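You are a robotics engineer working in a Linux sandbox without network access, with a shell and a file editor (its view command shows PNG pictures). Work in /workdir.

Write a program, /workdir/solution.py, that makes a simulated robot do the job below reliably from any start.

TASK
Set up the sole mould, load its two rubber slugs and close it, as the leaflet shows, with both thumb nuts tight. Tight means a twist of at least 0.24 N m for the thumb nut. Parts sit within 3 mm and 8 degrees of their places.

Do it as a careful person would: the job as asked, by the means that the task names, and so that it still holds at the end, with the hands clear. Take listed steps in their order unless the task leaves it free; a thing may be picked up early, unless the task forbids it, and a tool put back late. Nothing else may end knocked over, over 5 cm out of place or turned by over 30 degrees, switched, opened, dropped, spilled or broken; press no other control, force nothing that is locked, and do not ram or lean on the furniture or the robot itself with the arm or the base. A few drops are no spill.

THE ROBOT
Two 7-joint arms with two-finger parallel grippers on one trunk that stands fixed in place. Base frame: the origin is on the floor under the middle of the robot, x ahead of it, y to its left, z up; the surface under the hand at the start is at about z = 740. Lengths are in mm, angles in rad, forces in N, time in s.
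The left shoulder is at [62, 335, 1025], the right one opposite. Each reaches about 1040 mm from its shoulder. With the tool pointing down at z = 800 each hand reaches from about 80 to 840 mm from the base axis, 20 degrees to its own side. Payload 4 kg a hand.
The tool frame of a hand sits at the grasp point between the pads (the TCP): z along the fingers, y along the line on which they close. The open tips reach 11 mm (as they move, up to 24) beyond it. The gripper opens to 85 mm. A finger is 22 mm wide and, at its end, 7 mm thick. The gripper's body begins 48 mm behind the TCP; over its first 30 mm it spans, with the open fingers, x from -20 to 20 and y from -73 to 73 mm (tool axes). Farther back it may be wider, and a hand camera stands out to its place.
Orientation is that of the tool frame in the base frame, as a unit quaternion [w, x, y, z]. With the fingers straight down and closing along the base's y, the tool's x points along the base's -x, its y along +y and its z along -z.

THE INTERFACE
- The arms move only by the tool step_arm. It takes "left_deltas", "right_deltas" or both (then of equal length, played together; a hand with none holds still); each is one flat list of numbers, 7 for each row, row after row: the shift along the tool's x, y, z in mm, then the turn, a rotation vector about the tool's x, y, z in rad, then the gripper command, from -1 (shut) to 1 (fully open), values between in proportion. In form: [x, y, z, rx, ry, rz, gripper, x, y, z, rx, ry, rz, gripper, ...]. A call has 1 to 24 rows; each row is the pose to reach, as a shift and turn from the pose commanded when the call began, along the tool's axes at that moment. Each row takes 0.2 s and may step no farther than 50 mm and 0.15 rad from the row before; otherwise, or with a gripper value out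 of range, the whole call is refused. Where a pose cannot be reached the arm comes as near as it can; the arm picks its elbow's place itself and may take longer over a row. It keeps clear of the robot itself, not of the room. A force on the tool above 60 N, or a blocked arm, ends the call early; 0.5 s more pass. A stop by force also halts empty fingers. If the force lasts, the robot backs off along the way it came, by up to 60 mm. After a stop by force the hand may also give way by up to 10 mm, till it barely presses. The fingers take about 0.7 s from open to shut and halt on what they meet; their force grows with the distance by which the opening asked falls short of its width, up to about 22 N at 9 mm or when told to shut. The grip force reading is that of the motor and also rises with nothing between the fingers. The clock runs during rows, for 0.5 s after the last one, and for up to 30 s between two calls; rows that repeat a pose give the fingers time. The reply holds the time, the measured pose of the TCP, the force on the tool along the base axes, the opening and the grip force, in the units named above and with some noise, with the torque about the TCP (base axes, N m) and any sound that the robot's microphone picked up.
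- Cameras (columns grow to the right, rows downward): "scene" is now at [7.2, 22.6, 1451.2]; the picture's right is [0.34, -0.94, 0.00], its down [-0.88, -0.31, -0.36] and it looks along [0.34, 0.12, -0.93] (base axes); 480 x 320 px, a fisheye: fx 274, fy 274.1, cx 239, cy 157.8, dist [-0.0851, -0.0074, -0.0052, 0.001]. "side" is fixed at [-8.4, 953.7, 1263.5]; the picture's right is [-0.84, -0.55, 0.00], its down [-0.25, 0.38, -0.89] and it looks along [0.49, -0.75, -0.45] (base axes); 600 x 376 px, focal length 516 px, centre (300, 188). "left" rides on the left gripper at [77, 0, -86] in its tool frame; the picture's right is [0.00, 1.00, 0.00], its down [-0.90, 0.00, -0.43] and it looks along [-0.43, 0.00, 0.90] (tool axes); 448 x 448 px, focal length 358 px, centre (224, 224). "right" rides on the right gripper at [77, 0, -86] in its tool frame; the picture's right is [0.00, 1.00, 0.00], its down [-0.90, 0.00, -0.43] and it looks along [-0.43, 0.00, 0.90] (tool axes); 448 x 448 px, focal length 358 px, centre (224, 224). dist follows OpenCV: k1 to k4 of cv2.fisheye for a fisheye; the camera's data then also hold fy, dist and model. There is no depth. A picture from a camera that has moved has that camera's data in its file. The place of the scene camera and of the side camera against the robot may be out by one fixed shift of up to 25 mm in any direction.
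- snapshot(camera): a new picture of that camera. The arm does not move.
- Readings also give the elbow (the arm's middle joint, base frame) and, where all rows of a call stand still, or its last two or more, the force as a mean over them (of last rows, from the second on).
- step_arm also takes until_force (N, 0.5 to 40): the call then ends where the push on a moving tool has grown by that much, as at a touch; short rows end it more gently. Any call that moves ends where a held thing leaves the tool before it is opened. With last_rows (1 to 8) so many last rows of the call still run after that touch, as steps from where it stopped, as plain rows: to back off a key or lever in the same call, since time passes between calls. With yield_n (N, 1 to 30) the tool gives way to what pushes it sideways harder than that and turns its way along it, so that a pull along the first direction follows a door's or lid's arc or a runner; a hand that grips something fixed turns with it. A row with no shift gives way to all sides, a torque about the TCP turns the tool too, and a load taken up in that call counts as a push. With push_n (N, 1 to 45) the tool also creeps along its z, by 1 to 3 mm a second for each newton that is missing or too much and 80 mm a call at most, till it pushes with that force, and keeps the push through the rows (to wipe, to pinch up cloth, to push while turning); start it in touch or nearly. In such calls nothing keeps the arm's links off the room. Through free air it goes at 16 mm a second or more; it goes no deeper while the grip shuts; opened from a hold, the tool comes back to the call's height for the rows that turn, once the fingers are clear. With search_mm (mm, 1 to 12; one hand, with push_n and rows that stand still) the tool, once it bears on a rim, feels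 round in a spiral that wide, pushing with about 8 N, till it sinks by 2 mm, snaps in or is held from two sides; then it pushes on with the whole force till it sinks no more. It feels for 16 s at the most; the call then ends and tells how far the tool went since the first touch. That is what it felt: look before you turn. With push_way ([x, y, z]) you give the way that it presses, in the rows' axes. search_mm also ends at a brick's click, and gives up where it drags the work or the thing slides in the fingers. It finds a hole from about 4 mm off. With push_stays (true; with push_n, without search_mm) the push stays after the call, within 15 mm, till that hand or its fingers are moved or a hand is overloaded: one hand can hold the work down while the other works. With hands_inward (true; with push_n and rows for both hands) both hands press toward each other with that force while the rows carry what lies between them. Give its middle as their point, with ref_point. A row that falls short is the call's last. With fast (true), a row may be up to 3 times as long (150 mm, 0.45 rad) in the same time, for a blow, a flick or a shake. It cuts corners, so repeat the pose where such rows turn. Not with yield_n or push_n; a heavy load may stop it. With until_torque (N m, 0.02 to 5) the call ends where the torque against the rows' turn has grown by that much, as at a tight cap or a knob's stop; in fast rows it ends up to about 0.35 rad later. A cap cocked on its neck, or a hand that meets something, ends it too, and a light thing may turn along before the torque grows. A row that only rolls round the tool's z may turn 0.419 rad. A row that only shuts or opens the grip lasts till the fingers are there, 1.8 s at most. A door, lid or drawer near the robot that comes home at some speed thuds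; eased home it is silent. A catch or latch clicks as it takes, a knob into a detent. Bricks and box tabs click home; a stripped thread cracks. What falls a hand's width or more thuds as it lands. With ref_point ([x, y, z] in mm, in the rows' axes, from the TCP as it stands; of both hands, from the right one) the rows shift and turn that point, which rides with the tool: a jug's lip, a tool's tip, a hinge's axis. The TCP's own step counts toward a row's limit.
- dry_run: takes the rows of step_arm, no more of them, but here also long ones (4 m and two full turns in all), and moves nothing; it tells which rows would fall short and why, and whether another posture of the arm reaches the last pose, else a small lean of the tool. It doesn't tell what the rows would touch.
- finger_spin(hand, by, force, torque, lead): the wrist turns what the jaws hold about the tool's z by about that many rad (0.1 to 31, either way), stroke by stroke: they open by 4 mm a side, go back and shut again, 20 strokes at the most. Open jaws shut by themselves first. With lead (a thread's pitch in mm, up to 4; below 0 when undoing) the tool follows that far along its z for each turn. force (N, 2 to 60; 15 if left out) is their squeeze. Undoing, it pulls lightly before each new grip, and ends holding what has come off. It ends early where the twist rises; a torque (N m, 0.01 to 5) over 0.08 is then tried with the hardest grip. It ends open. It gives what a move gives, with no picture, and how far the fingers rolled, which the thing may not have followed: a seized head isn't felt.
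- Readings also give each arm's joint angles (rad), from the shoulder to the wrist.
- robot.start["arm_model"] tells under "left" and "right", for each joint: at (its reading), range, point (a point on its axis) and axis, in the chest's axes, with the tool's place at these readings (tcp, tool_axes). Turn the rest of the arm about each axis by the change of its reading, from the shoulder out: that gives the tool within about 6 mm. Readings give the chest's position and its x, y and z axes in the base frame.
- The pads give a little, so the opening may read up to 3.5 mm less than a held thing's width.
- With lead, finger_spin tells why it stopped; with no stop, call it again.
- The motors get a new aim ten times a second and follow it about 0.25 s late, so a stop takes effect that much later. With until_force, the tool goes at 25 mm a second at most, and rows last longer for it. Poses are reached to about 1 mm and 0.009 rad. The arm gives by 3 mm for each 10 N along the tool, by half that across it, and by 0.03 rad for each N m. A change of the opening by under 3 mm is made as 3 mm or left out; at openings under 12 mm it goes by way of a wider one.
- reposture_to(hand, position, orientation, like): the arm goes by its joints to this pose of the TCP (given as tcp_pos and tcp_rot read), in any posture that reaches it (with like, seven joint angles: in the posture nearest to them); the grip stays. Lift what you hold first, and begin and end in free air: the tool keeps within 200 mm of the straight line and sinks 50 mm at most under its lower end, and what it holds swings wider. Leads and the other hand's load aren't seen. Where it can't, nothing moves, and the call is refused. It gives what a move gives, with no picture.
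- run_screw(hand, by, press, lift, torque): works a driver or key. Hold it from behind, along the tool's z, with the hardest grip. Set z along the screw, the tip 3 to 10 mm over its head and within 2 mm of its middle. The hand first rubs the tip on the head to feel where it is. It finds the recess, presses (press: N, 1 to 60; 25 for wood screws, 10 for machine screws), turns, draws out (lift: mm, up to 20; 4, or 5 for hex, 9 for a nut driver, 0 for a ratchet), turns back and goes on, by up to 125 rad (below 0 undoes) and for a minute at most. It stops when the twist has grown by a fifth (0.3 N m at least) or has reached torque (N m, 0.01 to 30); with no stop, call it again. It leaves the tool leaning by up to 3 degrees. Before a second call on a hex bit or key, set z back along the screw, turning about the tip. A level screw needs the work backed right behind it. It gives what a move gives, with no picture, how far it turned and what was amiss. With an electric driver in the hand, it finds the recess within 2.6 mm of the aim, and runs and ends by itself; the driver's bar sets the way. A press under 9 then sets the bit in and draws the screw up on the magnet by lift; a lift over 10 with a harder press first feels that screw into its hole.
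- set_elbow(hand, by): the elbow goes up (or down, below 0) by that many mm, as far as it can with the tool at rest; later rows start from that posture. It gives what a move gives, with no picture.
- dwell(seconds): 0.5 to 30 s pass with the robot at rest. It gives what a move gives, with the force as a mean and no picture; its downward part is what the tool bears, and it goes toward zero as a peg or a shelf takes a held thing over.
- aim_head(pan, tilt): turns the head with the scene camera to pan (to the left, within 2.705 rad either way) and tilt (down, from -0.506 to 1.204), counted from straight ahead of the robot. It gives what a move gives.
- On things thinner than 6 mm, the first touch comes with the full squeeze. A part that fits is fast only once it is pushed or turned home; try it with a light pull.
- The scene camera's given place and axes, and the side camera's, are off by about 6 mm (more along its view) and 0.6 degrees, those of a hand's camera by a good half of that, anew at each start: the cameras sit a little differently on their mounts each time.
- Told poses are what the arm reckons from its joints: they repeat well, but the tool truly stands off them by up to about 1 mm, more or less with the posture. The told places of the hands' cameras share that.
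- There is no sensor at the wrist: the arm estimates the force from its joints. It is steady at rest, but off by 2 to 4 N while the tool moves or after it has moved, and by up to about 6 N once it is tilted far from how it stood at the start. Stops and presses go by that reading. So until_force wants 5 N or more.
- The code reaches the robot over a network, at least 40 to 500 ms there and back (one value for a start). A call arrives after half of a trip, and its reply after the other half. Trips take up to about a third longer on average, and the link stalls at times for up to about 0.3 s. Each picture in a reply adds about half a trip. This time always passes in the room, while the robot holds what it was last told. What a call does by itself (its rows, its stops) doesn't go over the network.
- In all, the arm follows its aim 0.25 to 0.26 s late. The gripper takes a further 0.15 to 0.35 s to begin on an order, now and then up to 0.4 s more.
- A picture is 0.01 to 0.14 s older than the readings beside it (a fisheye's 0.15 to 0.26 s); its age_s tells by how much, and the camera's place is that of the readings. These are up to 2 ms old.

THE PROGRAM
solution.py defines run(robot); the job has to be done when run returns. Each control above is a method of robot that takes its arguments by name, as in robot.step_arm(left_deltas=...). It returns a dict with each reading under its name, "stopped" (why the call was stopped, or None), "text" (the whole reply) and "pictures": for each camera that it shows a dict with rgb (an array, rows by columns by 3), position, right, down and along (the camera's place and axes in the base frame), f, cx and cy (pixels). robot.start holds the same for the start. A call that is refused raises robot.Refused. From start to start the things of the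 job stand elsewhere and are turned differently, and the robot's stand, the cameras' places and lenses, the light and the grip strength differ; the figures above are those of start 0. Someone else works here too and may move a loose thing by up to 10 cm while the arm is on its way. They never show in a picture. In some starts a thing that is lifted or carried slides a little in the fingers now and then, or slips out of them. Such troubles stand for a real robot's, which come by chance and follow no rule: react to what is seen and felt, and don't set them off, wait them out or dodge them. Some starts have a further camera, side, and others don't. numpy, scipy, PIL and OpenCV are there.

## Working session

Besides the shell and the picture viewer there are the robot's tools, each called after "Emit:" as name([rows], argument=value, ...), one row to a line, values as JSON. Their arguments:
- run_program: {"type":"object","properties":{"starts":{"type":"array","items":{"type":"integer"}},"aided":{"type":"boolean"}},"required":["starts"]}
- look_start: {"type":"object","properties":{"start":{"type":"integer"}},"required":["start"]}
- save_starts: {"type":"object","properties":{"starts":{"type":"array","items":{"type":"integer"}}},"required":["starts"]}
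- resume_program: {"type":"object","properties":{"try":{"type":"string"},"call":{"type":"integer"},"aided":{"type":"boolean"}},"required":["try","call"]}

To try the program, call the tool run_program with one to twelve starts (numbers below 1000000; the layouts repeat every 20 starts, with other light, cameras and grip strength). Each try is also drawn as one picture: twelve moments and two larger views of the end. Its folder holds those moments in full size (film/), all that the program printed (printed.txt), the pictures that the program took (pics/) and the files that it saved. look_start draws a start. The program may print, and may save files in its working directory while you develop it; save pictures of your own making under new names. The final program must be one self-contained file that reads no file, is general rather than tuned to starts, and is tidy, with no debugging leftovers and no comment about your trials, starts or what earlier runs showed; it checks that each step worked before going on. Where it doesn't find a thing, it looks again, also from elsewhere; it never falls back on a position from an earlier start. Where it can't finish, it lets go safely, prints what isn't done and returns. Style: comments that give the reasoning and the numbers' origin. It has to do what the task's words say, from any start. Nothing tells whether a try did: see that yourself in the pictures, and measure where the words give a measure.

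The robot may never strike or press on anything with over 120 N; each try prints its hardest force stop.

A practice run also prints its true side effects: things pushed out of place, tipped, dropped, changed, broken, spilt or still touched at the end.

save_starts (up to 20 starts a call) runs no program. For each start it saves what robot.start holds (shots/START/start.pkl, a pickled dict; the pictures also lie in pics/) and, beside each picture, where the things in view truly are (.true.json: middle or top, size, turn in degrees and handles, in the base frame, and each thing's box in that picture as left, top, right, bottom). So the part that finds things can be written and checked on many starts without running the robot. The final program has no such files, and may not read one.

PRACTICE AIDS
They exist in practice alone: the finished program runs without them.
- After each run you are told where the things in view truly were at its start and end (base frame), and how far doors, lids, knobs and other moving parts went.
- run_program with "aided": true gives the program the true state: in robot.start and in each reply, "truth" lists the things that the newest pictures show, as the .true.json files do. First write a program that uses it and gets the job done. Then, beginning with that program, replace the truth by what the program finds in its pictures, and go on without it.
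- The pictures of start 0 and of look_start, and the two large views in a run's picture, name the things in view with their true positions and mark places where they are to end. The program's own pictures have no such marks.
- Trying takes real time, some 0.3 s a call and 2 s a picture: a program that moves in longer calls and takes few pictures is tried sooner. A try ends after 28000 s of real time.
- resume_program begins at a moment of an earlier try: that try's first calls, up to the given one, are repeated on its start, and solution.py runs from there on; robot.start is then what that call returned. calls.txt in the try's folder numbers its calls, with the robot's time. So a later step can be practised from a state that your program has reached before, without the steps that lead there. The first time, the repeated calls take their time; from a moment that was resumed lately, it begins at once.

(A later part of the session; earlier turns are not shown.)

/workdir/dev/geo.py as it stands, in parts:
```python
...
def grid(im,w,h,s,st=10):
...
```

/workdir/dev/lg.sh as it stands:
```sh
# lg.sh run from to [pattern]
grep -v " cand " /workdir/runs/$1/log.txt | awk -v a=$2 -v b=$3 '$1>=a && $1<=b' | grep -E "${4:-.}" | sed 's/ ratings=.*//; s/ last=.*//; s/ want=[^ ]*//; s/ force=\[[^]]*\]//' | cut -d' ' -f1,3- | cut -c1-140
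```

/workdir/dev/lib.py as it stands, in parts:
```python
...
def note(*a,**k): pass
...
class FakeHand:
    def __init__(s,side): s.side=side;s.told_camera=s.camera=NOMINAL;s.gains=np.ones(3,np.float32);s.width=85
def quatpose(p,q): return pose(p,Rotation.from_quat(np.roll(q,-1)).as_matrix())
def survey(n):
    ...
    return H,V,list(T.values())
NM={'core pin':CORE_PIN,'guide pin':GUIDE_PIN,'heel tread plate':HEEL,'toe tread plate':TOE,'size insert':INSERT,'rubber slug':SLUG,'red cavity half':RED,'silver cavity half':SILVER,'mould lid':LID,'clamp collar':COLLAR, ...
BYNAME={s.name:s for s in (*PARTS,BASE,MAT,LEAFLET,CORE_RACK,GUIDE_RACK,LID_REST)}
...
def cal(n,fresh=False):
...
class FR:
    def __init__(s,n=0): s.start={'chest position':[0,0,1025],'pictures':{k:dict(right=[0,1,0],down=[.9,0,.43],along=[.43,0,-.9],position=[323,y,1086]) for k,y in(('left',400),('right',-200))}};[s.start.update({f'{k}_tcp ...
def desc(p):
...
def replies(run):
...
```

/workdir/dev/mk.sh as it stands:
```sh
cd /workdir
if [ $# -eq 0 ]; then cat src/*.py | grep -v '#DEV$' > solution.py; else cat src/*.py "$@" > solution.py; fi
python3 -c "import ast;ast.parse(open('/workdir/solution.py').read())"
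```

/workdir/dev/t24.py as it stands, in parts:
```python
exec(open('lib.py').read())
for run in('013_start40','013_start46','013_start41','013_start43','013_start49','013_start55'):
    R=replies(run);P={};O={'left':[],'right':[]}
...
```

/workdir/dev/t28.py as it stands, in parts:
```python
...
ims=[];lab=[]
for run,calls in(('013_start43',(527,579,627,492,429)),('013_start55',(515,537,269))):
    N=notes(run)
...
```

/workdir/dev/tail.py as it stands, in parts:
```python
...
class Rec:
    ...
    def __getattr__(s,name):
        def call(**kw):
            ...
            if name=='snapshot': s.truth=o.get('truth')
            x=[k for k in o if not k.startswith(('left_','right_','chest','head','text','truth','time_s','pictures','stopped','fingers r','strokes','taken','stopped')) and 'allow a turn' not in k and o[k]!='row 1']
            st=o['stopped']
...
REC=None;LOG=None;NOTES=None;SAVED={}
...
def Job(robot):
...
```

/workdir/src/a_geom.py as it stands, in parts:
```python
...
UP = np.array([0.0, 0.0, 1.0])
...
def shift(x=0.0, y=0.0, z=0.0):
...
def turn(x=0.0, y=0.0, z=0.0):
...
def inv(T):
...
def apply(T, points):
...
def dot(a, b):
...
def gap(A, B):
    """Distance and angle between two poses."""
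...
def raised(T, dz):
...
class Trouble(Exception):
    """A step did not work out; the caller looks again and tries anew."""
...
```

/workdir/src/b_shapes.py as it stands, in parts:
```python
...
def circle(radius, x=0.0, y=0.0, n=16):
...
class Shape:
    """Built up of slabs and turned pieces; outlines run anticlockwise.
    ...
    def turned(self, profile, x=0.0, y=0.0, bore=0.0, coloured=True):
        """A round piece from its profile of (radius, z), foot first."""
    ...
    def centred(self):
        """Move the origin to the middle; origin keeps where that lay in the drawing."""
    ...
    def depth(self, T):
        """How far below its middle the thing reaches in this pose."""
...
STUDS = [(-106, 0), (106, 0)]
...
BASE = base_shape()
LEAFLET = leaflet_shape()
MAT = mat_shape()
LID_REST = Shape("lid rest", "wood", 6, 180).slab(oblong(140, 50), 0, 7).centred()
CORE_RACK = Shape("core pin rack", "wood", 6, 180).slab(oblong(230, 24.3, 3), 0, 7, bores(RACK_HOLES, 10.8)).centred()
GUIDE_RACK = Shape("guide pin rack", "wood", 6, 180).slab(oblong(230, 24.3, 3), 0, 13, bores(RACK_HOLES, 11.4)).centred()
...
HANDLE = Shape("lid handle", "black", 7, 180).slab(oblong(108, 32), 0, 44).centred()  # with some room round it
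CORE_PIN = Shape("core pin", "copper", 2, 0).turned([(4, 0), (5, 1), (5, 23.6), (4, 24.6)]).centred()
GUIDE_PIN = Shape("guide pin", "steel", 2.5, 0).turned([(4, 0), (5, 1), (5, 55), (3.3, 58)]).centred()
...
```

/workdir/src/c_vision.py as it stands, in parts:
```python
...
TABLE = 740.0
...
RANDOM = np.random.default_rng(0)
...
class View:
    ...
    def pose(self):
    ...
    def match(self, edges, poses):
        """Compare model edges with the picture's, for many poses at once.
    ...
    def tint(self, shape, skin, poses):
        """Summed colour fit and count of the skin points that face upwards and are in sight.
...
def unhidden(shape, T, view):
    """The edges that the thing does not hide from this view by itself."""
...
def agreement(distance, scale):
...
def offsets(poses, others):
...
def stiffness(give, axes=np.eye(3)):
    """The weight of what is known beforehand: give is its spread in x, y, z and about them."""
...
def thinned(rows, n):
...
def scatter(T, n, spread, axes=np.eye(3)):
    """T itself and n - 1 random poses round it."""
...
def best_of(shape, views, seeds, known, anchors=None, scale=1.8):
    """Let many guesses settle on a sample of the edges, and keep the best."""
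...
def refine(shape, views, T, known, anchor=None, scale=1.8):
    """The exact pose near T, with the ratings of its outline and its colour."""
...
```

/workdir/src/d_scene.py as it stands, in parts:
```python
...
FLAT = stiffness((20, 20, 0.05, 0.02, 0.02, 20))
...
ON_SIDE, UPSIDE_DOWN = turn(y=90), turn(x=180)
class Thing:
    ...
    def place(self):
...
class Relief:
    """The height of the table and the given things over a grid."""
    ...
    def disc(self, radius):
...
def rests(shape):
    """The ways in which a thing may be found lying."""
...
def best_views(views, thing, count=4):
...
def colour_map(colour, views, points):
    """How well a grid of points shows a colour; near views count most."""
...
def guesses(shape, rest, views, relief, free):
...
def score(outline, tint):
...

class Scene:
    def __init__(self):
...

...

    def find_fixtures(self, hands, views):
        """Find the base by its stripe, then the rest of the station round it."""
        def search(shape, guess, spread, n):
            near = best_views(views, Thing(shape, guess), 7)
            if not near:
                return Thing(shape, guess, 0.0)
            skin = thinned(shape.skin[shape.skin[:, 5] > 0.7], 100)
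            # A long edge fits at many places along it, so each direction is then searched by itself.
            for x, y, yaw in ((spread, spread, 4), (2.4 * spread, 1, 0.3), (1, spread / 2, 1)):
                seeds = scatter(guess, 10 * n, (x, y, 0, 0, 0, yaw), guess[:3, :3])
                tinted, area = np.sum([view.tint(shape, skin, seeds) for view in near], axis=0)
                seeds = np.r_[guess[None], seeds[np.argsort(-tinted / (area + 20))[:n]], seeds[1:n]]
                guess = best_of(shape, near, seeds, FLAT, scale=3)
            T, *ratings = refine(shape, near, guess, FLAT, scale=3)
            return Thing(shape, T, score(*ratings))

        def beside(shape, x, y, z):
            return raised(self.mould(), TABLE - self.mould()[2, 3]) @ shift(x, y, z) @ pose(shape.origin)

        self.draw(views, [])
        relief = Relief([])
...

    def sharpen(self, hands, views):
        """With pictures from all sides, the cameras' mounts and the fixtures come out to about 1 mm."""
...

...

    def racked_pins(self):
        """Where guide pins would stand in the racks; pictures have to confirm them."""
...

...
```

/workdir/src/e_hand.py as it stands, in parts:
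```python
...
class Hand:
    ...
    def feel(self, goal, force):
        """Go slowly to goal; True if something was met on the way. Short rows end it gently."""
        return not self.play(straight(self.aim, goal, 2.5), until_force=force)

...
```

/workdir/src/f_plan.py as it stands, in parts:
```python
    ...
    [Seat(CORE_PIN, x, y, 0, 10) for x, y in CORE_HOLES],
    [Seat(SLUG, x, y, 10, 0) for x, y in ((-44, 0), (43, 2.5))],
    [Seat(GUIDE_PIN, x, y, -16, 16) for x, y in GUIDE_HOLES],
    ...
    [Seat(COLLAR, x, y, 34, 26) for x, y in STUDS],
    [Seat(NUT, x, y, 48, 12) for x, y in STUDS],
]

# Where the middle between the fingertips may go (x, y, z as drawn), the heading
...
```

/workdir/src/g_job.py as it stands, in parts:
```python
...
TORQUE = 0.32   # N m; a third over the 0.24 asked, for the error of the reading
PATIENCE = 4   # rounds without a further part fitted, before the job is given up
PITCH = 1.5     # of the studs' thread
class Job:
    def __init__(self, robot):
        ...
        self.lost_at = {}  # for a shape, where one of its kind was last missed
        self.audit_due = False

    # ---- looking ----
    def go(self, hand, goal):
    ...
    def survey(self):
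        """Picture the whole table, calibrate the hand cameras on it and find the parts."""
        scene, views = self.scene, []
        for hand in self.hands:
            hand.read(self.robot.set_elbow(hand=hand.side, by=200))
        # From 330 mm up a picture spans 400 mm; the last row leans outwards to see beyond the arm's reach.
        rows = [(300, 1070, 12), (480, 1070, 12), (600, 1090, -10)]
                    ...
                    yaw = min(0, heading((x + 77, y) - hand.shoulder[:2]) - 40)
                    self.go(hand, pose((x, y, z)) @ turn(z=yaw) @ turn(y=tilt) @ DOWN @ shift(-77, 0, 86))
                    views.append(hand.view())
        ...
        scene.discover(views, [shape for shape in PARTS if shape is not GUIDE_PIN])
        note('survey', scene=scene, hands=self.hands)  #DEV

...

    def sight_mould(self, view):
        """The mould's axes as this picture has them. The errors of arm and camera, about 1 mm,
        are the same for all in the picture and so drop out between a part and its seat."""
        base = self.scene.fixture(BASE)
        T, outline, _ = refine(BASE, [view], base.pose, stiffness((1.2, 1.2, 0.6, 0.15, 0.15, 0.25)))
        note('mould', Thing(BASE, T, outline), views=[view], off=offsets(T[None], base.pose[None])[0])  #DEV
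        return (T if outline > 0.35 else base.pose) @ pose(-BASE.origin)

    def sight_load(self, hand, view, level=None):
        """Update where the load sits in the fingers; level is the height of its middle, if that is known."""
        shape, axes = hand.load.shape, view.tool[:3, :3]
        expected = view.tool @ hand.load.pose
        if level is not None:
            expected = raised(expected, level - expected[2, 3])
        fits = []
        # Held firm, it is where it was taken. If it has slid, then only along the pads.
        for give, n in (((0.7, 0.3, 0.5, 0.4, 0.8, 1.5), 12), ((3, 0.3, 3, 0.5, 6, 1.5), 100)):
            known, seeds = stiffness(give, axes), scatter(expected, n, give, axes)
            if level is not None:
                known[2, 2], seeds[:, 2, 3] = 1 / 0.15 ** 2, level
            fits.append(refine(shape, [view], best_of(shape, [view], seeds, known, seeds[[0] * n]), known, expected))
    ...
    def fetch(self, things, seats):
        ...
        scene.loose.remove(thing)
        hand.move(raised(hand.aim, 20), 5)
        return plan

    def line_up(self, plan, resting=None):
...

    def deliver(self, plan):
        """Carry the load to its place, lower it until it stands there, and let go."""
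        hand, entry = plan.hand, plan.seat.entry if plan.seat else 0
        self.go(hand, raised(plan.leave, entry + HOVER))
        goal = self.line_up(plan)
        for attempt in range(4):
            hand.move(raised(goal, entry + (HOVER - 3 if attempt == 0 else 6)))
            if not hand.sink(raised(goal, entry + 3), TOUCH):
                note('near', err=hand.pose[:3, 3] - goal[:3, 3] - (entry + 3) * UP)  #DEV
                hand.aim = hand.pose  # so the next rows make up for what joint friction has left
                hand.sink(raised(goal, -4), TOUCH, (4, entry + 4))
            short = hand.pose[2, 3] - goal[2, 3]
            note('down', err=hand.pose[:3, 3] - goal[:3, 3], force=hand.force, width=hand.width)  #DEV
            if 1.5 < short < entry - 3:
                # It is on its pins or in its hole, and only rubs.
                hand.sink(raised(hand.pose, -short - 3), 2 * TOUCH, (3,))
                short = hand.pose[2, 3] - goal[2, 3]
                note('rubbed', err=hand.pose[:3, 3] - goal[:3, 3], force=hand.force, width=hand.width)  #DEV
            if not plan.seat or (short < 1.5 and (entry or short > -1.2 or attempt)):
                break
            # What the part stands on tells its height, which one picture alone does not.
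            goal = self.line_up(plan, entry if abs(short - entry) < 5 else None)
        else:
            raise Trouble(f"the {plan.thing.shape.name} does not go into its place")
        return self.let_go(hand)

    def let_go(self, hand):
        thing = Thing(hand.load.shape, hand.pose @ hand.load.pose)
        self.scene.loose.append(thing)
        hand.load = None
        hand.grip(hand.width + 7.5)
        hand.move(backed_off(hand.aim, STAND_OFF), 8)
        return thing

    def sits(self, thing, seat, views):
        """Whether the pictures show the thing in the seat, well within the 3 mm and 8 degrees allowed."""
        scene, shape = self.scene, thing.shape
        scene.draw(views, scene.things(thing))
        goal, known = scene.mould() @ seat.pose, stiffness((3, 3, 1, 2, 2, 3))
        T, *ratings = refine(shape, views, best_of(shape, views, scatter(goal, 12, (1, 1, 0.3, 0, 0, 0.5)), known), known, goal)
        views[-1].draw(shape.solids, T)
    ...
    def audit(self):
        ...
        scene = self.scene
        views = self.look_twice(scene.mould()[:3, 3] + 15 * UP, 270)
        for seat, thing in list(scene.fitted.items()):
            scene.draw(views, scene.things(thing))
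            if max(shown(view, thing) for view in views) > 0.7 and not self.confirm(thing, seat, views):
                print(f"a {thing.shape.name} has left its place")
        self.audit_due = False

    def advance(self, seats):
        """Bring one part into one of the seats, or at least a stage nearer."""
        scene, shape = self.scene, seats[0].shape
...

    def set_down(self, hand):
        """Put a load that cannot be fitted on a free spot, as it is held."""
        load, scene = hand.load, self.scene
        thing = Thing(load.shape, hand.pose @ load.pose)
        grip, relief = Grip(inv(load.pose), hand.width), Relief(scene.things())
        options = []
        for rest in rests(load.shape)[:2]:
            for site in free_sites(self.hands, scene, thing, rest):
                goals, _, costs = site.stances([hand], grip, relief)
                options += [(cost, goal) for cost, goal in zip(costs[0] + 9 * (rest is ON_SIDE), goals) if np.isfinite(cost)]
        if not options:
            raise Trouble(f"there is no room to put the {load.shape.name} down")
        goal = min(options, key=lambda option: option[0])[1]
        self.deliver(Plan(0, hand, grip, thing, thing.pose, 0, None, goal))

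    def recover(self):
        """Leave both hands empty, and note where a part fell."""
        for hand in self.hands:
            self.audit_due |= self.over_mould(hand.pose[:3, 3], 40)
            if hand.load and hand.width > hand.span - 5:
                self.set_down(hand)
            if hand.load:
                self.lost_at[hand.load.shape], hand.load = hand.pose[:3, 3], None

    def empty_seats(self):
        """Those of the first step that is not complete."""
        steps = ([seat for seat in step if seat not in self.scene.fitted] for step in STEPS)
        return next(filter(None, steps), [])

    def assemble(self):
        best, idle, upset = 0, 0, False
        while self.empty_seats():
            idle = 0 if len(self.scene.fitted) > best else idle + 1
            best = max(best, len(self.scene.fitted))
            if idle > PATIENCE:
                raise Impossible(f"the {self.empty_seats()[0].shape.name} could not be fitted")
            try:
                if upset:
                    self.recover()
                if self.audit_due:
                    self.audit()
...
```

```bash
cd /workdir/dev; python3 - <<'EOF'
exec(open('lib.py').read())
for run in('013_start55','013_start43','013_start41'):
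    R=replies(run);last=None;o=''
    for i,(name,kw,r) in enumerate(R):
        for t in r.get('truth') or []:
            if t['name']=='size insert' and t['centre'][2]>765 and (t['centre'],t['yaw'])!=last: last=(t['centre'],t['yaw']);o+=f' {i}:{t["centre"]}{t["yaw"]}'
    print(run,o)
EOF
sh lg.sh 013_start55 380 470 | head -60
```

```text
013_start55  78:[448.0, -117.0, 774.0]-90.0 79:[487.0, 171.0, 789.0]-89.0 81:[488.0, 170.0, 788.0]-90.0 83:[489.0, 170.0, 784.0]-90.0 84:[489.0, 170.0, 779.0]-90.0 85:[489.0, 170.0, 769.0]-90.0 677:[488.0, 169.0, 769.0]-91.0 678:[487.0, 169.0, 769.0]-91.0
013_start43  85:[448.0, -217.0, 774.0]-90.0 86:[489.0, 71.0, 787.0]-90.0 88:[489.0, 71.0, 785.0]-90.0 89:[490.0, 71.0, 779.0]-90.0 90:[490.0, 70.0, 769.0]-90.0 162:[490.0, 70.0, 769.0]-89.0 192:[490.0, 70.0, 769.0]-90.0
013_start41  77:[460.0, 34.0, 774.0]30.0 78:[489.0, 270.0, 790.0]-90.0 79:[489.0, 269.0, 788.0]-90.0 81:[488.0, 268.0, 784.0]-90.0 82:[489.0, 268.0, 779.0]-90.0 83:[489.0, 268.0, 776.0]-90.0 85:[490.0, 269.0, 782.0]-90.0 86:[490.0, 269.0, 779.0]-90.0 87:[490.0, 270.0, 769.0]-90.0 119:[490.0, 270.0, 769.0]-89.0
381 measure silver half s0.88 [453.9 448.4 761.2] t1 tru[0.92 -1.6 -0.82]t0 joint=0.87 moved=[0.55 0.11 -0.83]
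381 plan left silver half c2.0 p0 o10 seat[516.0 169.0]
384 grasp silver half s1.00 tru[0.92 -1.6 -0.82]t0 short=0.4 width=26.4
387 load silver half s0.35 tru[-1.8 -1.5 -0.98]t1 rated=[0.35 0.37] off=[0.13 0.2 -0.02 0.06 -0.12 -1.2]
387 mould base s0.83 off=[0.45 0.2 -0.17 -0.01 -0.02 -0.02]
389 near err=[0 0.36 -0.47]
390 down err=[0.1 -1.0 34.3] width=26.4
391 rubbed err=[0.8 -1.8 33.4] width=26.4
392 load silver half s0.37 tru[-1.6 -2.1 -0.88]t7 rated=[0.21 0.37] off=[0.3 0.08 1.2 0.02 7.0 1.4]
392 mould base s0.61 off=[0.6 0.43 -0.05 -0 -0.01 -0.1]
396 near err=[0.03 0.23 -0.41]
397 down err=[-0.37 -1.4 35.0] width=26.4
398 rubbed err=[0.83 -1.7 34.2] width=26.4
399 load silver half s0.43 tru[-1.1 -1.5 -4.2]t6 rated=[0.14 0.43] off=[1.3 0.31 4.2 0.22 4.3 0.85]
399 mould base s0.60 off=[0.82 0.34 -0.06 -0.01 -0.01 -0.09]
402 near err=[-0.17 -0.27 0.26]
403 down err=[0.33 -0.67 32.2] width=26.4
404 rubbed err=[1.4 -0.87 31.7] width=26.4
405 load silver half s0.74 tru[0.08 -0.84 -0.75]t6 rated=[0.28 0.74] off=[0.82 0.8 -2.8 0.4 5.4 1.3]
405 mould base s0.58 off=[0.63 0.36 -0 -0.03 -0.01 -0.14]
408 near err=[-0.1 -0.32 -0.83]
409 down err=[0.2 0.58 4.0] width=26.1
410 rubbed err=[0.2 0.48 4.0] width=26.1
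411 load silver half s0.88 tru[0.06 0.05 0.52]t3 rated=[0.46 0.88] off=[0.48 0.28 -1.7 0.12 -3.5 -0.05]
411 mould base s0.32 off=[0.42 0 -0.3 0.02 -0.02 0.05]
411 TROUBLE text=the silver half does not go into its place
414 load silver half s0.83 tru[-0.47 0.2 -0.28]t0 rated=[0.83 0.83] off=[0.08 0.03 0.08 -0.01 -0.12 -0.22]
416 near err=[-0.43 -0.41 -0.81]
417 down err=[0.67 0.09 -0.21] width=26.1
426 mould base s0.78 off=[-0.57 0.62 -0.05 0.02 0.02 0.02]
426 seated size insert s0.69 tru[-0.12 -0.59 -0.31]t0 off=[0.45 -0.08 -0.28] turn=[-0.64 1.2 0.29]
426 mould base s0.78 off=[-0.57 0.63 -0.05 0.02 0.02 0.02]
426 seated heel plate s0.82 tru[-0.62 -1.7 0.11]t0 off=[0.6 0.58 0.12] turn=[-0.39 -0.67 -0.51]
426 mould base s0.78 off=[-0.59 0.65 -0.05 0.02 0.02 0.02]
426 seated toe plate s0.76 tru[0.02 -1.7 0.31]t0 off=[1.5 0.67 0.36] turn=[-0.43 -0.24 0.01]
426 mould base s0.78 off=[-0.57 0.63 -0.05 0.02 0.02 0.02]
426 seated core pin s0.71 tru[-1.7 -1.7 0.32]t0 off=[1.6 -0.03 0.08] turn=[-1.0 -0.94 -0.02]
426 mould base s0.78 off=[-0.57 0.63 -0.05 0.02 0.02 0.02]
426 seated core pin s0.72 tru[-0.85 -0.74 0.34]t0 off=[1.6 -0.12 0.09] turn=[0.13 -0.86 -0.02]
426 mould base s0.78 off=[-0.57 0.63 -0.05 0.02 0.02 0.02]
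426 seated core pin s0.74 tru[-0.76 -1.4 0.95]t0 off=[0.26 -0.02 0.67] turn=[-0.08 -1.3 -0.02]
426 mould base s0.78 off=[-0.57 0.63 -0.05 0.02 0.02 0.02]
426 seated core pin s0.74 tru[-1.4 -1.6 1.0]t0 off=[0.5 0.32 0.75] turn=[-0.56 -0.22 -0.02]
426 mould base s0.78 off=[-0.57 0.63 -0.05 0.02 0.02 0.02]
426 seated slug s0.71 tru[-0.05 -1.7 0.4]t0 off=[0.59 1.7 0.41] turn=[-0.66 -0.04 -0.02]
426 mould base s0.78 off=[-0.57 0.63 -0.05 0.02 0.02 0.02]
426 seated slug s0.77 tru[-0.41 -1.3 0.63]t0 off=[1.2 0.82 0.68] turn=[-0.42 0 -0.02]
426 mould base s0.78 off=[-0.55 0.67 -0.07 0.02 0.02 0.02]
426 seated guide pin s0.80 tru[-0.58 -1.7 0.41]t0 off=[1.6 0.12 0.48] turn=[-0.31 -0.24 -0.02]
426 mould base s0.78 off=[-0.57 0.64 -0.05 0.02 0.02 0.02]
426 seated guide pin s0.74 tru[-0 -0.5 -0.19]t0 off=[0.39 0.72 -0.11] turn=[0.64 0.87 -0.02]
426 mould base s0.78 off=[-0.56 0.63 -0.05 0.02 0.02 0.02]
426 seated guide pin s0.70 tru[-0.71 -1.5 0.29]t0 off=[1.4 0.03 0.27] turn=[-0.43 -1.5 -0.02]
426 mould base s0.78 off=[-0.56 0.63 -0.05 0.02 0.02 0.02]
426 seated guide pin s0.71 tru[-1.1 -0.9 -0.11]t0 off=[0.77 -0.39 -0.09] turn=[-0.69 -0.19 -0.02]
430 plan left silver half c2.1 p0 o16 seat[516.0 169.0]
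432 measure silver half s0.91 [408.3 -153.5 761.9] t0 tru[-0.72 -1.5 -0.11]t0 joint=0.7 moved=[-0.28 -1.5 0.06]
432 plan left silver half c1.7 p0 o16 seat[516.0 169.0]
435 grasp silver half s1.00 tru[-0.72 -1.5 -0.11]t0 short=0.18 width=26.4
441 load silver half s0.39 tru[-1.5 -2.1 0.22]t0 rated=[0.39 0.38] off=[0.22 -0.37 -0.09 -0.14 -0.25 1.7]
```

```bash
cd /workdir/dev; sh lg.sh 013_start55 655 680 | grep -v "^... mould\|seated"; python3 - <<'EOF'
exec(open('lib.py').read())
R=replies('013_start55')
for i in range(668,680):
    name,kw,r=R[i]
    for k in('left','right'):
        if k+'_deltas' in kw: print(i,k,len(kw[k+'_deltas'])//7,kw.get('until_force'),np.array(r[k+'_tcp_pos']),np.array(r[k+'_contact_force']),r[k+'_gripper_width'],(r['stopped'] or '')[:90],[x for x in r if 'reach' in x])
EOF
```

```text
655 load thumb nut s0.72 rated=[0.58 0.72] off=[-1.6 -0.14 1.6 0.01 1.9 -0.01]
657 near err=[0.36 0.22 -0.4]
658 down err=[-0.34 0.72 2.5] width=31.5
659 rubbed err=[-0.34 0.62 2.5] width=31.5
660 load thumb nut s0.72 rated=[0.72 0.75] off=[-0.63 -0.05 -0 -0.02 0.7 0.02]
664 near err=[-0.55 0.16 0.08]
665 down err=[-0.55 1.3 2.4] width=31.2
666 rubbed err=[-0.55 1.3 2.4] width=31.2
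667 load thumb nut s0.76 rated=[0.76 0.76] off=[-0.2 0.12 -0.02 0.01 0.51 0]
671 near err=[-0.77 -0.21 0.13]
672 down err=[-0.27 0.99 2.1] width=31.2
673 rubbed err=[-0.27 0.99 2.1] width=31.2
674 load thumb nut s0.74 rated=[0.74 0.75] off=[-0.76 -0.16 -0.19 -0.01 0.48 0.02]
677 reply stopped=stopped in row 3 (right hand): the arm was blocked; the commanded pose is now the measured one extra={'stops so far': 1}
677 TROUBLE text=the right arm does not get to its pose
678 reply stopped=None extra={'stops so far': 1}
679 reply stopped=None extra={'stops so far': 1}
680 reply stopped=None extra={'stops so far': 1}
668 right 3 None [493.   59.7 852.8] [ 0.5 -0.2  0. ] 31.2  []
669 right 2 None [493.5  62.4 858.7] [-0.8  0.2 -1.1] 31.2  []
670 right 2 None [493.3  61.3 858.6] [-0.4  0.1 -0.7] 31.2  []
671 right 2 7 [492.2  61.4 855.7] [-0.5  0.1 -1.2] 31.2  []
672 right 16 7 [492.7  62.6 842.7] [-0.6 -1.3 -0.3] 31.2 stopped in row 15 (right hand): the force on the tool changed by as much as was asked; the []
673 right 6 14 [492.7  62.6 842.7] [-4.3 -2.1  7.5] 31.2  []
675 right 3 None [492.8  62.4 842.7] [  1.5   5.5 -17.7] 31.2  []
676 right 3 None [492.9  62.4 842.9] [  7.2  13.5 -28.9] 31.2  []
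677 right 3 None [491.   61.8 843.2] [ 1.8  1.3 -2.6] 31.2 stopped in row 3 (right hand): the arm was blocked; the commanded pose is now the measured []
678 right 24 None [390.1  89.6 836.1] [-0.1  0.4 -1.5] 30.9  []
679 right 13 None [349.3 100.8 780. ] [-0.4 -0.6 -0.8] 30.9  []
```

```bash
cd /workdir
cat > dev/ed.py <<'EOF'
def sub(f,a,b):
    f='/workdir/'+f;s=open(f).read();assert s.count(a)==1,(f,a[:60],s.count(a));open(f,'w').write(s.replace(a,b))
def between(f,a,b,new):
    """replace from the start of a up to the start of b"""
    f='/workdir/'+f;s=open(f).read();assert s.count(a)==1,(f,a,s.count(a));i=s.index(a);j=s.index(b,i+1) if b else len(s);open(f,'w').write(s[:i]+new+s[j:])
EOF
python3 - <<'EOF'
exec(open('/workdir/dev/ed.py').read())
between('src/b_shapes.py','CORE_PIN = Shape(',None,'''CORE_PIN = Shape("core pin", "copper", 2, 0).turned([(3.9, 0), (4.9, 1.1), (4.9, 23.6), (3.9, 24.7)]).centred()
GUIDE_PIN = Shape("guide pin", "steel", 2.5, 0).turned([(4, 0), (4.9, 1), (4.9, 55), (3.1, 58)]).centred()
SLUG = Shape("slug", "rubber", 3, 0).turned([(12.55, 0), (12.55, 14)]).centred()
COLLAR = Shape("collar", "black", 3, 0).turned([(11.75, 0), (11.75, 10)], bore=11.5).centred()
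NUT = Shape("thumb nut", "brass", 3, 0).turned([(10, 0), (15.5, 5.3), (14.9, 16)], bore=10).centred()
''')
sub('src/f_plan.py','for x, y in ((-44, 0), (43, 2.5))]','for x, y in ((-43.5, 0), (43.5, 0))]')
sub('src/f_plan.py','''    [Seat(NUT, x, y, 48, 12) for x, y in STUDS],
]
''','''    [Seat(NUT, x, y, 51.5, 8.5) for x, y in STUDS],
]
ON_COLLARS = {start: Seat(NUT, x, y, 44, 0) for start, (x, y) in zip(STEPS[-1], STUDS)}
''')
# scene: reusable search, base relocation
between('src/d_scene.py','class Scene:','    def __init__','''def search(shape, views, guess, spread, n):
    """Find a large, flat fixture near a guess."""
    near = best_views(views, Thing(shape, guess), 7)
    if not near:
        return Thing(shape, guess, 0.0)
    skin = thinned(shape.skin[shape.skin[:, 5] > 0.7], 100)
    # A long edge fits at many places along it, so each direction is then searched by itself.
    for x, y, yaw in ((spread, spread, 4), (2.4 * spread, 1, 0.3), (1, spread / 2, 1)):
        seeds = scatter(guess, 10 * n, (x, y, 0, 0, 0, yaw), guess[:3, :3])
        tinted, area = np.sum([view.tint(shape, skin, seeds) for view in near], axis=0)
        seeds = np.r_[guess[None], seeds[np.argsort(-tinted / (area + 20))[:n]], seeds[1:n]]
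        guess = best_of(shape, near, seeds, FLAT, scale=3)
    T, *ratings = refine(shape, near, guess, FLAT, scale=3)
    return Thing(shape, T, score(*ratings))


def find_base(views):
    """The base is known by its red stripe, and may lie on either side of it."""
    relief = Relief([])
    found = [search(BASE, views, guess @ flip, 8, 15) for flip in (np.eye(4), shift(y=-120) @ turn(z=180))
             for guess in guesses(BASE, np.eye(4), views, relief, relief.height > 0)]
    if not any(thing.score > 0.5 for thing in found):
        raise Trouble("the mould's base is not in sight")
    return max(found, key=lambda thing: thing.score)


class Scene:
''')
between('src/d_scene.py','    def find_fixtures','    def sharpen','''    def find_fixtures(self, hands, views):
        """Find the table's edges and the base, then the rest of the station round it."""
        def beside(shape, x, y, z, spread, n):
            guess = raised(self.mould(), TABLE - self.mould()[2, 3]) @ shift(x, y, z) @ pose(shape.origin)
            return search(shape, views, guess, spread, n)

        self.draw(views, [])
        relief = Relief([])
        green = colour_map("table", views, np.dstack([relief.grid, relief.height])) > 0.5
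        green = cv2.morphologyEx(green.astype(np.uint8), cv2.MORPH_OPEN, relief.disc(12)) > 0
        self.rim = ConvexHull(relief.grid[green]).equations
        self.fixtures = [find_base(views)]
        # The station keeps its plan; these places, in the mould's axes, are only where each search begins.
        self.fixtures += [beside(CORE_RACK, 290, 30, 9, 8, 40), beside(GUIDE_RACK, 290, 85, 9, 8, 40)]
        calibrate(hands, views, self.fixtures)
        mats = [beside(MAT, x, -40, 0, 15, 50) for x in (-290, 290)]
        rest = Thing(LID_REST, mats[0].pose @ shift(0, 85, 8))
        self.fixtures += [*mats, rest, beside(LEAFLET, 25, 160, 0, 25, 100)]

''')
sub('src/d_scene.py','''    def racked_pins(self):''','''    def move_mould(self, T):
        """The base stands loose; what is fitted goes with it."""
        move = T @ inv(self.fixture(BASE).pose)
        for thing in (self.fixture(BASE), *self.fitted.values()):
            thing.pose = move @ thing.pose

    def racked_pins(self):''')

sub('src/g_job.py','''        self.audit_due = False

    # ---- looking ----''','''        self.sightings = {}  # for a hand, where it last saw the base
        self.surveyed = self.audit_due = False
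        self.turns = []  # the nuts' seats, as often as a nut there has been turned

    # ---- looking ----''')
sub('src/g_job.py','''        scene, views = self.scene, []
        for hand in self.hands:
            hand.read(''','''        scene, views = self.scene, []
        aside, scene.fixtures, scene.loose = RANDOM.uniform(-15, 15), [], []  # a second survey sees from other places
        for hand in self.hands:
            hand.read(''')
sub('src/g_job.py','self.go(hand, pose((x, y, z)) @','self.go(hand, pose((x, y + aside, z)) @')
sub('src/g_job.py','''        note('survey',''','''        self.surveyed = True
        note('survey',''')
between('src/g_job.py','    def sight_mould','    def sight_load','''    def sight_mould(self, view):
        """The mould's axes as this picture has them.

        The errors of arm and camera, about 1 mm, are the same for all in the
        picture and so drop out between a part and its seat. Where a load hides
        the base, the same hand's last sighting stands.
        """
        last = self.sightings.get(view.hand, self.scene.fixture(BASE).pose)
        T = refine(BASE, [view], last, stiffness((1.2, 1.2, 0.4, 0.1, 0.1, 0.25)))[0]
        seen, distance = view.match(unhidden(BASE, T, view), T[None])[:2]
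        found = (seen * agreement(distance, 1.8)).sum()
        note('mould', Thing(BASE, T, found / max(seen.sum(), 1)), views=[view], n=seen.sum(), off=offsets(T[None], self.scene.fixture(BASE).pose[None])[0][[0, 1, 2, 5]])  #DEV
        if found > 10 and found > 0.5 * seen.sum():
            last = self.sightings[view.hand] = T
        elif seen.sum() > 60 and found < 0.3 * seen.sum():
            self.audit_due = True
            raise Trouble("the mould is not where it was")
        return last @ pose(-BASE.origin)

''')
between('src/g_job.py','    def deliver','    def let_go','''    def deliver(self, plan):
        """Carry the load to its place, lower it until it stands there, and let go."""
        hand, shape, entry = plan.hand, plan.thing.shape, plan.seat.entry if plan.seat else 0
        self.go(hand, raised(plan.leave, entry + HOVER))
        goal = self.line_up(plan)
        hand.move(raised(goal, entry + HOVER - 3))
        for attempt in range(5):
            if hand.pose[2, 3] > goal[2, 3] + entry + 3 and not hand.sink(raised(goal, entry + 3), TOUCH):
                note('near', err=hand.pose[:3, 3] - goal[:3, 3] - (entry + 3) * UP)  #DEV
                hand.aim = hand.pose  # so the next rows make up for what joint friction has left
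                hand.sink(raised(goal, -4), TOUCH, (4, entry + 4))
            short = hand.pose[2, 3] - goal[2, 3]
            note('down', err=hand.pose[:3, 3] - goal[:3, 3], force=hand.force, width=hand.width)  #DEV
            # A slug has no hole, so it is in place unless the touch shows that it has slid in the fingers.
            if not plan.seat or (short < 1.5 and (entry or short > -1.2 or attempt)):
                break
            # What the part stands on tells its height, which one picture alone does not.
            goal = self.line_up(plan, entry if abs(short - entry) < 2.5 or not entry else None)
            held = hand.pose @ hand.load.pose
            underside = apply(held, shape.corners[shape.corners[:, 2] < 0])[:, 2] - plan.goal[2, 3] + shape.size[2] / 2
            note('under', low=underside.min(), high=underside.max())  #DEV
            if underside.max() < entry - 2.5:
                # It is on its pins or in its hole, and only rubs.
                hand.feel(raised(goal, hand.pose[2, 3] - goal[2, 3]), 2 * TOUCH)
                hand.sink(raised(goal, -3), 2 * TOUCH, (3,))
                note('rubbed', err=hand.pose[:3, 3] - goal[:3, 3], force=hand.force, width=hand.width)  #DEV
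                if hand.pose[2, 3] - goal[2, 3] < 4:
                    break
            elif self.lift(hand, entry + 6 - underside.min()):
                # Should the picture mislead, the later tries feel round its answer.
                goal = shift(*(1.3 * circle(1, n=3)[attempt % 3] if attempt else (0, 0))) @ goal
                hand.move(raised(goal, entry + 6))
            else:
                break
        else:
            raise Trouble(f"the {shape.name} does not go into its place")
        return self.let_go(hand)

    def lift(self, hand, height):
        """Draw the load straight up; False if it is caught, for the base would come with it."""
        return not hand.feel(raised(hand.aim, height), 2 * TOUCH)

''')
sub('src/g_job.py','''        hand.move(raised(hand.aim, 20), 5)
        return plan
''','''        if not self.over_mould(thing.place):
            hand.move(raised(hand.aim, 20), 5)
        elif not self.lift(hand, self.scene.mould()[2, 3] + 62 + shape.depth(thing.pose) - thing.place[2]):
            self.let_go(hand)
            raise Trouble(f"the {shape.name} is caught in the mould")
        return plan
''')
sub('src/g_job.py','''        views = self.look_twice(scene.mould()[:3, 3] + 15 * UP, 270)
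''','''        views = self.look_twice(scene.mould()[:3, 3] + 15 * UP, 270)
        scene.draw(views, [*scene.fitted.values(), scene.fixture(LEAFLET)])
        base = search(BASE, views, scene.fixture(BASE).pose, 2, 10)
        base = base if base.score > 0.5 else find_base(views)
        note('base', base, views=views, moved=gap(base.pose, scene.fixture(BASE).pose))  #DEV
        if np.dot(gap(base.pose, scene.fixture(BASE).pose), (1, 2)) > 3:
            scene.move_mould(base.pose)
            self.sightings = {}
''')
between('src/g_job.py','    def set_down',None,'''    def set_down(self, hand):
        """Put a load that cannot be fitted on a free spot, as it is held."""
        load, scene = hand.load, self.scene
        thing = Thing(load.shape, hand.pose @ load.pose)
        # Reckoned 6 mm up, as the fingertips may stand out under a load that has slid.
        grip, relief = Grip(shift(z=6 * np.sign(thing.pose[2, 2])) @ inv(load.pose), hand.width), Relief(scene.things())
        options = []
        for rest in rests(load.shape)[:2]:
            for site in free_sites(self.hands, scene, thing, rest):
                goals, _, costs = site.stances([hand], grip, relief)
                options += [(cost, goal) for cost, goal in zip(costs[0] + 9 * (rest is ON_SIDE), goals) if np.isfinite(cost)]
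        if not options:
            raise Trouble(f"there is no room to put the {load.shape.name} down")
        goal = min(options, key=lambda option: option[0])[1]
        self.deliver(Plan(0, hand, grip, thing, thing.pose, 0, None, goal))

    def recover(self):
        """Leave both hands empty, and note where a part fell."""
        for hand in self.hands:
            self.audit_due |= self.surveyed and self.over_mould(hand.pose[:3, 3], 40)
            if hand.load and hand.width > hand.span - 5:
                self.set_down(hand)
            if hand.load:
                self.lost_at[hand.load.shape], hand.load = hand.pose[:3, 3], None

    def screw(self, start, rad):
        """Turn the nut that was set on a stud by up to rad; True if it takes the torque on its collar."""
        scene, end = self.scene, ON_COLLARS[start]
        nut = scene.fitted[start]
        site = Site(nut, twins(NUT, nut.pose), scene.things(nut), (12,))
        plan = cheapest(self.hands, scene, [site], [site], top_grips(NUT)[:1])
        if not plan:
            raise Trouble("no grip is free on the thumb nut")
        hand = plan.hand
        hand.opening = plan.opening
        self.go(hand, raised(plan.take, STAND_OFF))
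        if hand.feel(pose(self.sight_nut(hand, nut) - plan.lying[:3, 3]) @ plan.take, TOUCH):
            raise Trouble("the fingers did not get round the thumb nut")
        tight, height = False, hand.pose[2, 3]
        # One call turns 31 rad at most. A nut counts as tight when the torque is met again at once.
        while rad > 0.1 and not tight:
            reply = self.robot.finger_spin(hand=hand.side, by=min(rad, 25.0), force=15, torque=TORQUE, lead=PITCH)
            hand.read(reply)
            note('spin', rolled=reply["fingers rolled"], strokes=reply["strokes"], stopped=reply["stopped"], sunk=height - hand.pose[2, 3], xy=hand.pose[:2, 3] - nut.place[:2], force=hand.force)  #DEV
            rad -= max(reply["fingers rolled"], 2)
            tight = "torque asked" in (reply["stopped"] or "") and reply["fingers rolled"] < 0.5
        hand.opening, seated = hand.width, scene.mould() @ end.pose
        nut.pose = raised(seated, max(nut.place[2] - height + hand.pose[2, 3] - seated[2, 3], 0))
        hand.move(raised(hand.aim, STAND_OFF))
        self.sight_nut(hand, nut)
        return tight and nut.place[2] - seated[2, 3] < 1.5

    def sight_nut(self, hand, nut):
        """Update how far down its stud a nut is, and return its place as this hand sees it."""
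        view = hand.view()
        self.scene.draw([view], self.scene.things(nut))
        known = stiffness((1.5, 1.5, 3, 0.3, 0.3, 1))
        T, *ratings = refine(NUT, [view], best_of(NUT, [view], scatter(nut.pose, 20, (1, 1, 2, 0, 0, 0)), known), known)
        note('nut', Thing(NUT, T, score(*ratings)), views=[view], off=T[:3, 3] - nut.place, z=T[2, 3] - 8 - self.scene.mould()[2, 3], lid=[(t['centre'], t['tilt']) for t in REC.truth or [] if 'lid' in t['name']])  #DEV
        if score(*ratings) < 0.45:
            raise Trouble("the thumb nut is not on its stud")
        nut.pose = raised(nut.pose, T[2, 3] - nut.place[2])
        return T[:3, 3]

    def tighten(self):
        """Turn the nuts by turns, so that the lid stays level, until each is found tight after the other."""
        start = STEPS[-1][len(self.turns) % 2]
        # The first goes only three quarters of its 7.5 mm, as alone it would lever the lid up.
        self.turns.append(self.screw(start, 50.0 if self.turns else 23.0))

    def empty_seats(self):
        """Those of the first step that is not complete."""
        steps = ([seat for seat in step if seat not in self.scene.fitted] for step in STEPS)
        return next(filter(None, steps), [])

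    def left_to_do(self):
        if self.empty_seats():
            return f"the {self.empty_seats()[0].shape.name} and the parts after it are not fitted"
        return None if self.turns[-3:] == [True] * 3 else "the thumb nuts are not tight"

    def work(self):
        """Go on step by step; after any trouble, clear the hands and look again."""
        best, idle, upset = 0, 0, False
        while self.left_to_do() and idle < PATIENCE:
            try:
                if upset:
                    self.recover()
                upset = False
                if not self.surveyed:
                    self.survey()
                elif self.audit_due:
                    self.audit()
                elif self.empty_seats():
                    self.advance(self.empty_seats())
                else:
                    self.tighten()
            except (Trouble, self.robot.Refused) as trouble:
                print(f"{trouble}; trying again")
                note('TROUBLE', text=str(trouble))  #DEV
                upset = True
            idle = 0 if len(self.scene.fitted) > best else idle + 1
            best = max(best, len(self.scene.fitted))

    def finish(self):
        """Put down whatever is still held, and take both hands away."""
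        for _ in range(3):
            try:
                self.recover()
                for hand in self.hands:
                    if gap(hand.pose, hand.park)[0] > 10:
                        hand.travel(hand.park, Relief(self.scene.things()))
                return
            except (Trouble, self.robot.Refused) as trouble:
                print(f"{trouble}; trying again")


def run(robot):
    job = Job(robot)
    try:
        job.work()
    except Impossible as reason:
        print(f"Giving up: {reason}.")
    job.finish()
    undone = job.left_to_do()
    print(f"Not done: {undone}." if undone else "The mould is loaded and closed, and both thumb nuts are tight.")
''')
sub('src/g_job.py','PATIENCE = 4 ','PATIENCE = 9 ')
sub('src/g_job.py',"self.turns = []  # the nuts' seats, as often as a nut there has been turned","self.turns = []  # for each time that a nut was turned, whether it came tight")
sub('dev/tail.py',"'fingers r',","'fingers r','stops so',")
EOF
sh dev/mk.sh dev/tail.py; cd dev; cat > t34.py <<'EOF'
exec(open('lib.py').read())
for n in map(int,sys.argv[1:]):
    H,V,T,sc=cal(n,True);print(n,sc.mould()[:2,3].round(1),np.round([t.score for t in sc.fixtures],2))
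EOF
sh par.sh t34.py
```

```text
20 [489.6 220. ] [0.87 0.83 0.81 0.82 0.83 1.   0.87]
21 [490.2 270.3] [0.87 0.87 0.8  0.87 0.85 1.   0.82]
22 [440.  220.3] [0.91 0.84 0.68 0.63 0.78 1.   0.8 ]
23 [490.2  70.1] [0.83 0.95 0.87 0.82 0.82 1.   0.85]
25 [440.2  69.9] [0.9  0.95 0.84 0.87 0.82 1.   0.84]
26 [489.3 270.4] [0.89 0.83 0.79 0.78 0.82 1.   0.84]
27 [540.2 170.4] [0.87 0.89 0.88 0.79 0.82 1.   0.85]
28 [440.  119.7] [0.89 0.93 0.85 0.93 0.84 1.   0.79]
29 [489.6 220.2] [0.89 0.82 0.75 0.74 0.81 1.   0.85]
31 [540.4 170.4] [0.89 0.91 0.85 0.63 0.8  1.   0.83]
32 [540.2 270.4] [0.86 0.83 0.85 0.55 0.82 1.   0.85]
35 [489.8 169.9] [0.89 0.88 0.83 0.74 0.85 1.   0.81]
36 [489.8 219.9] [0.9  0.84 0.8  0.85 0.78 1.   0.81]
38 [440.3 219.7] [0.91 0.9  0.78 0.65 0.85 1.   0.71]
```

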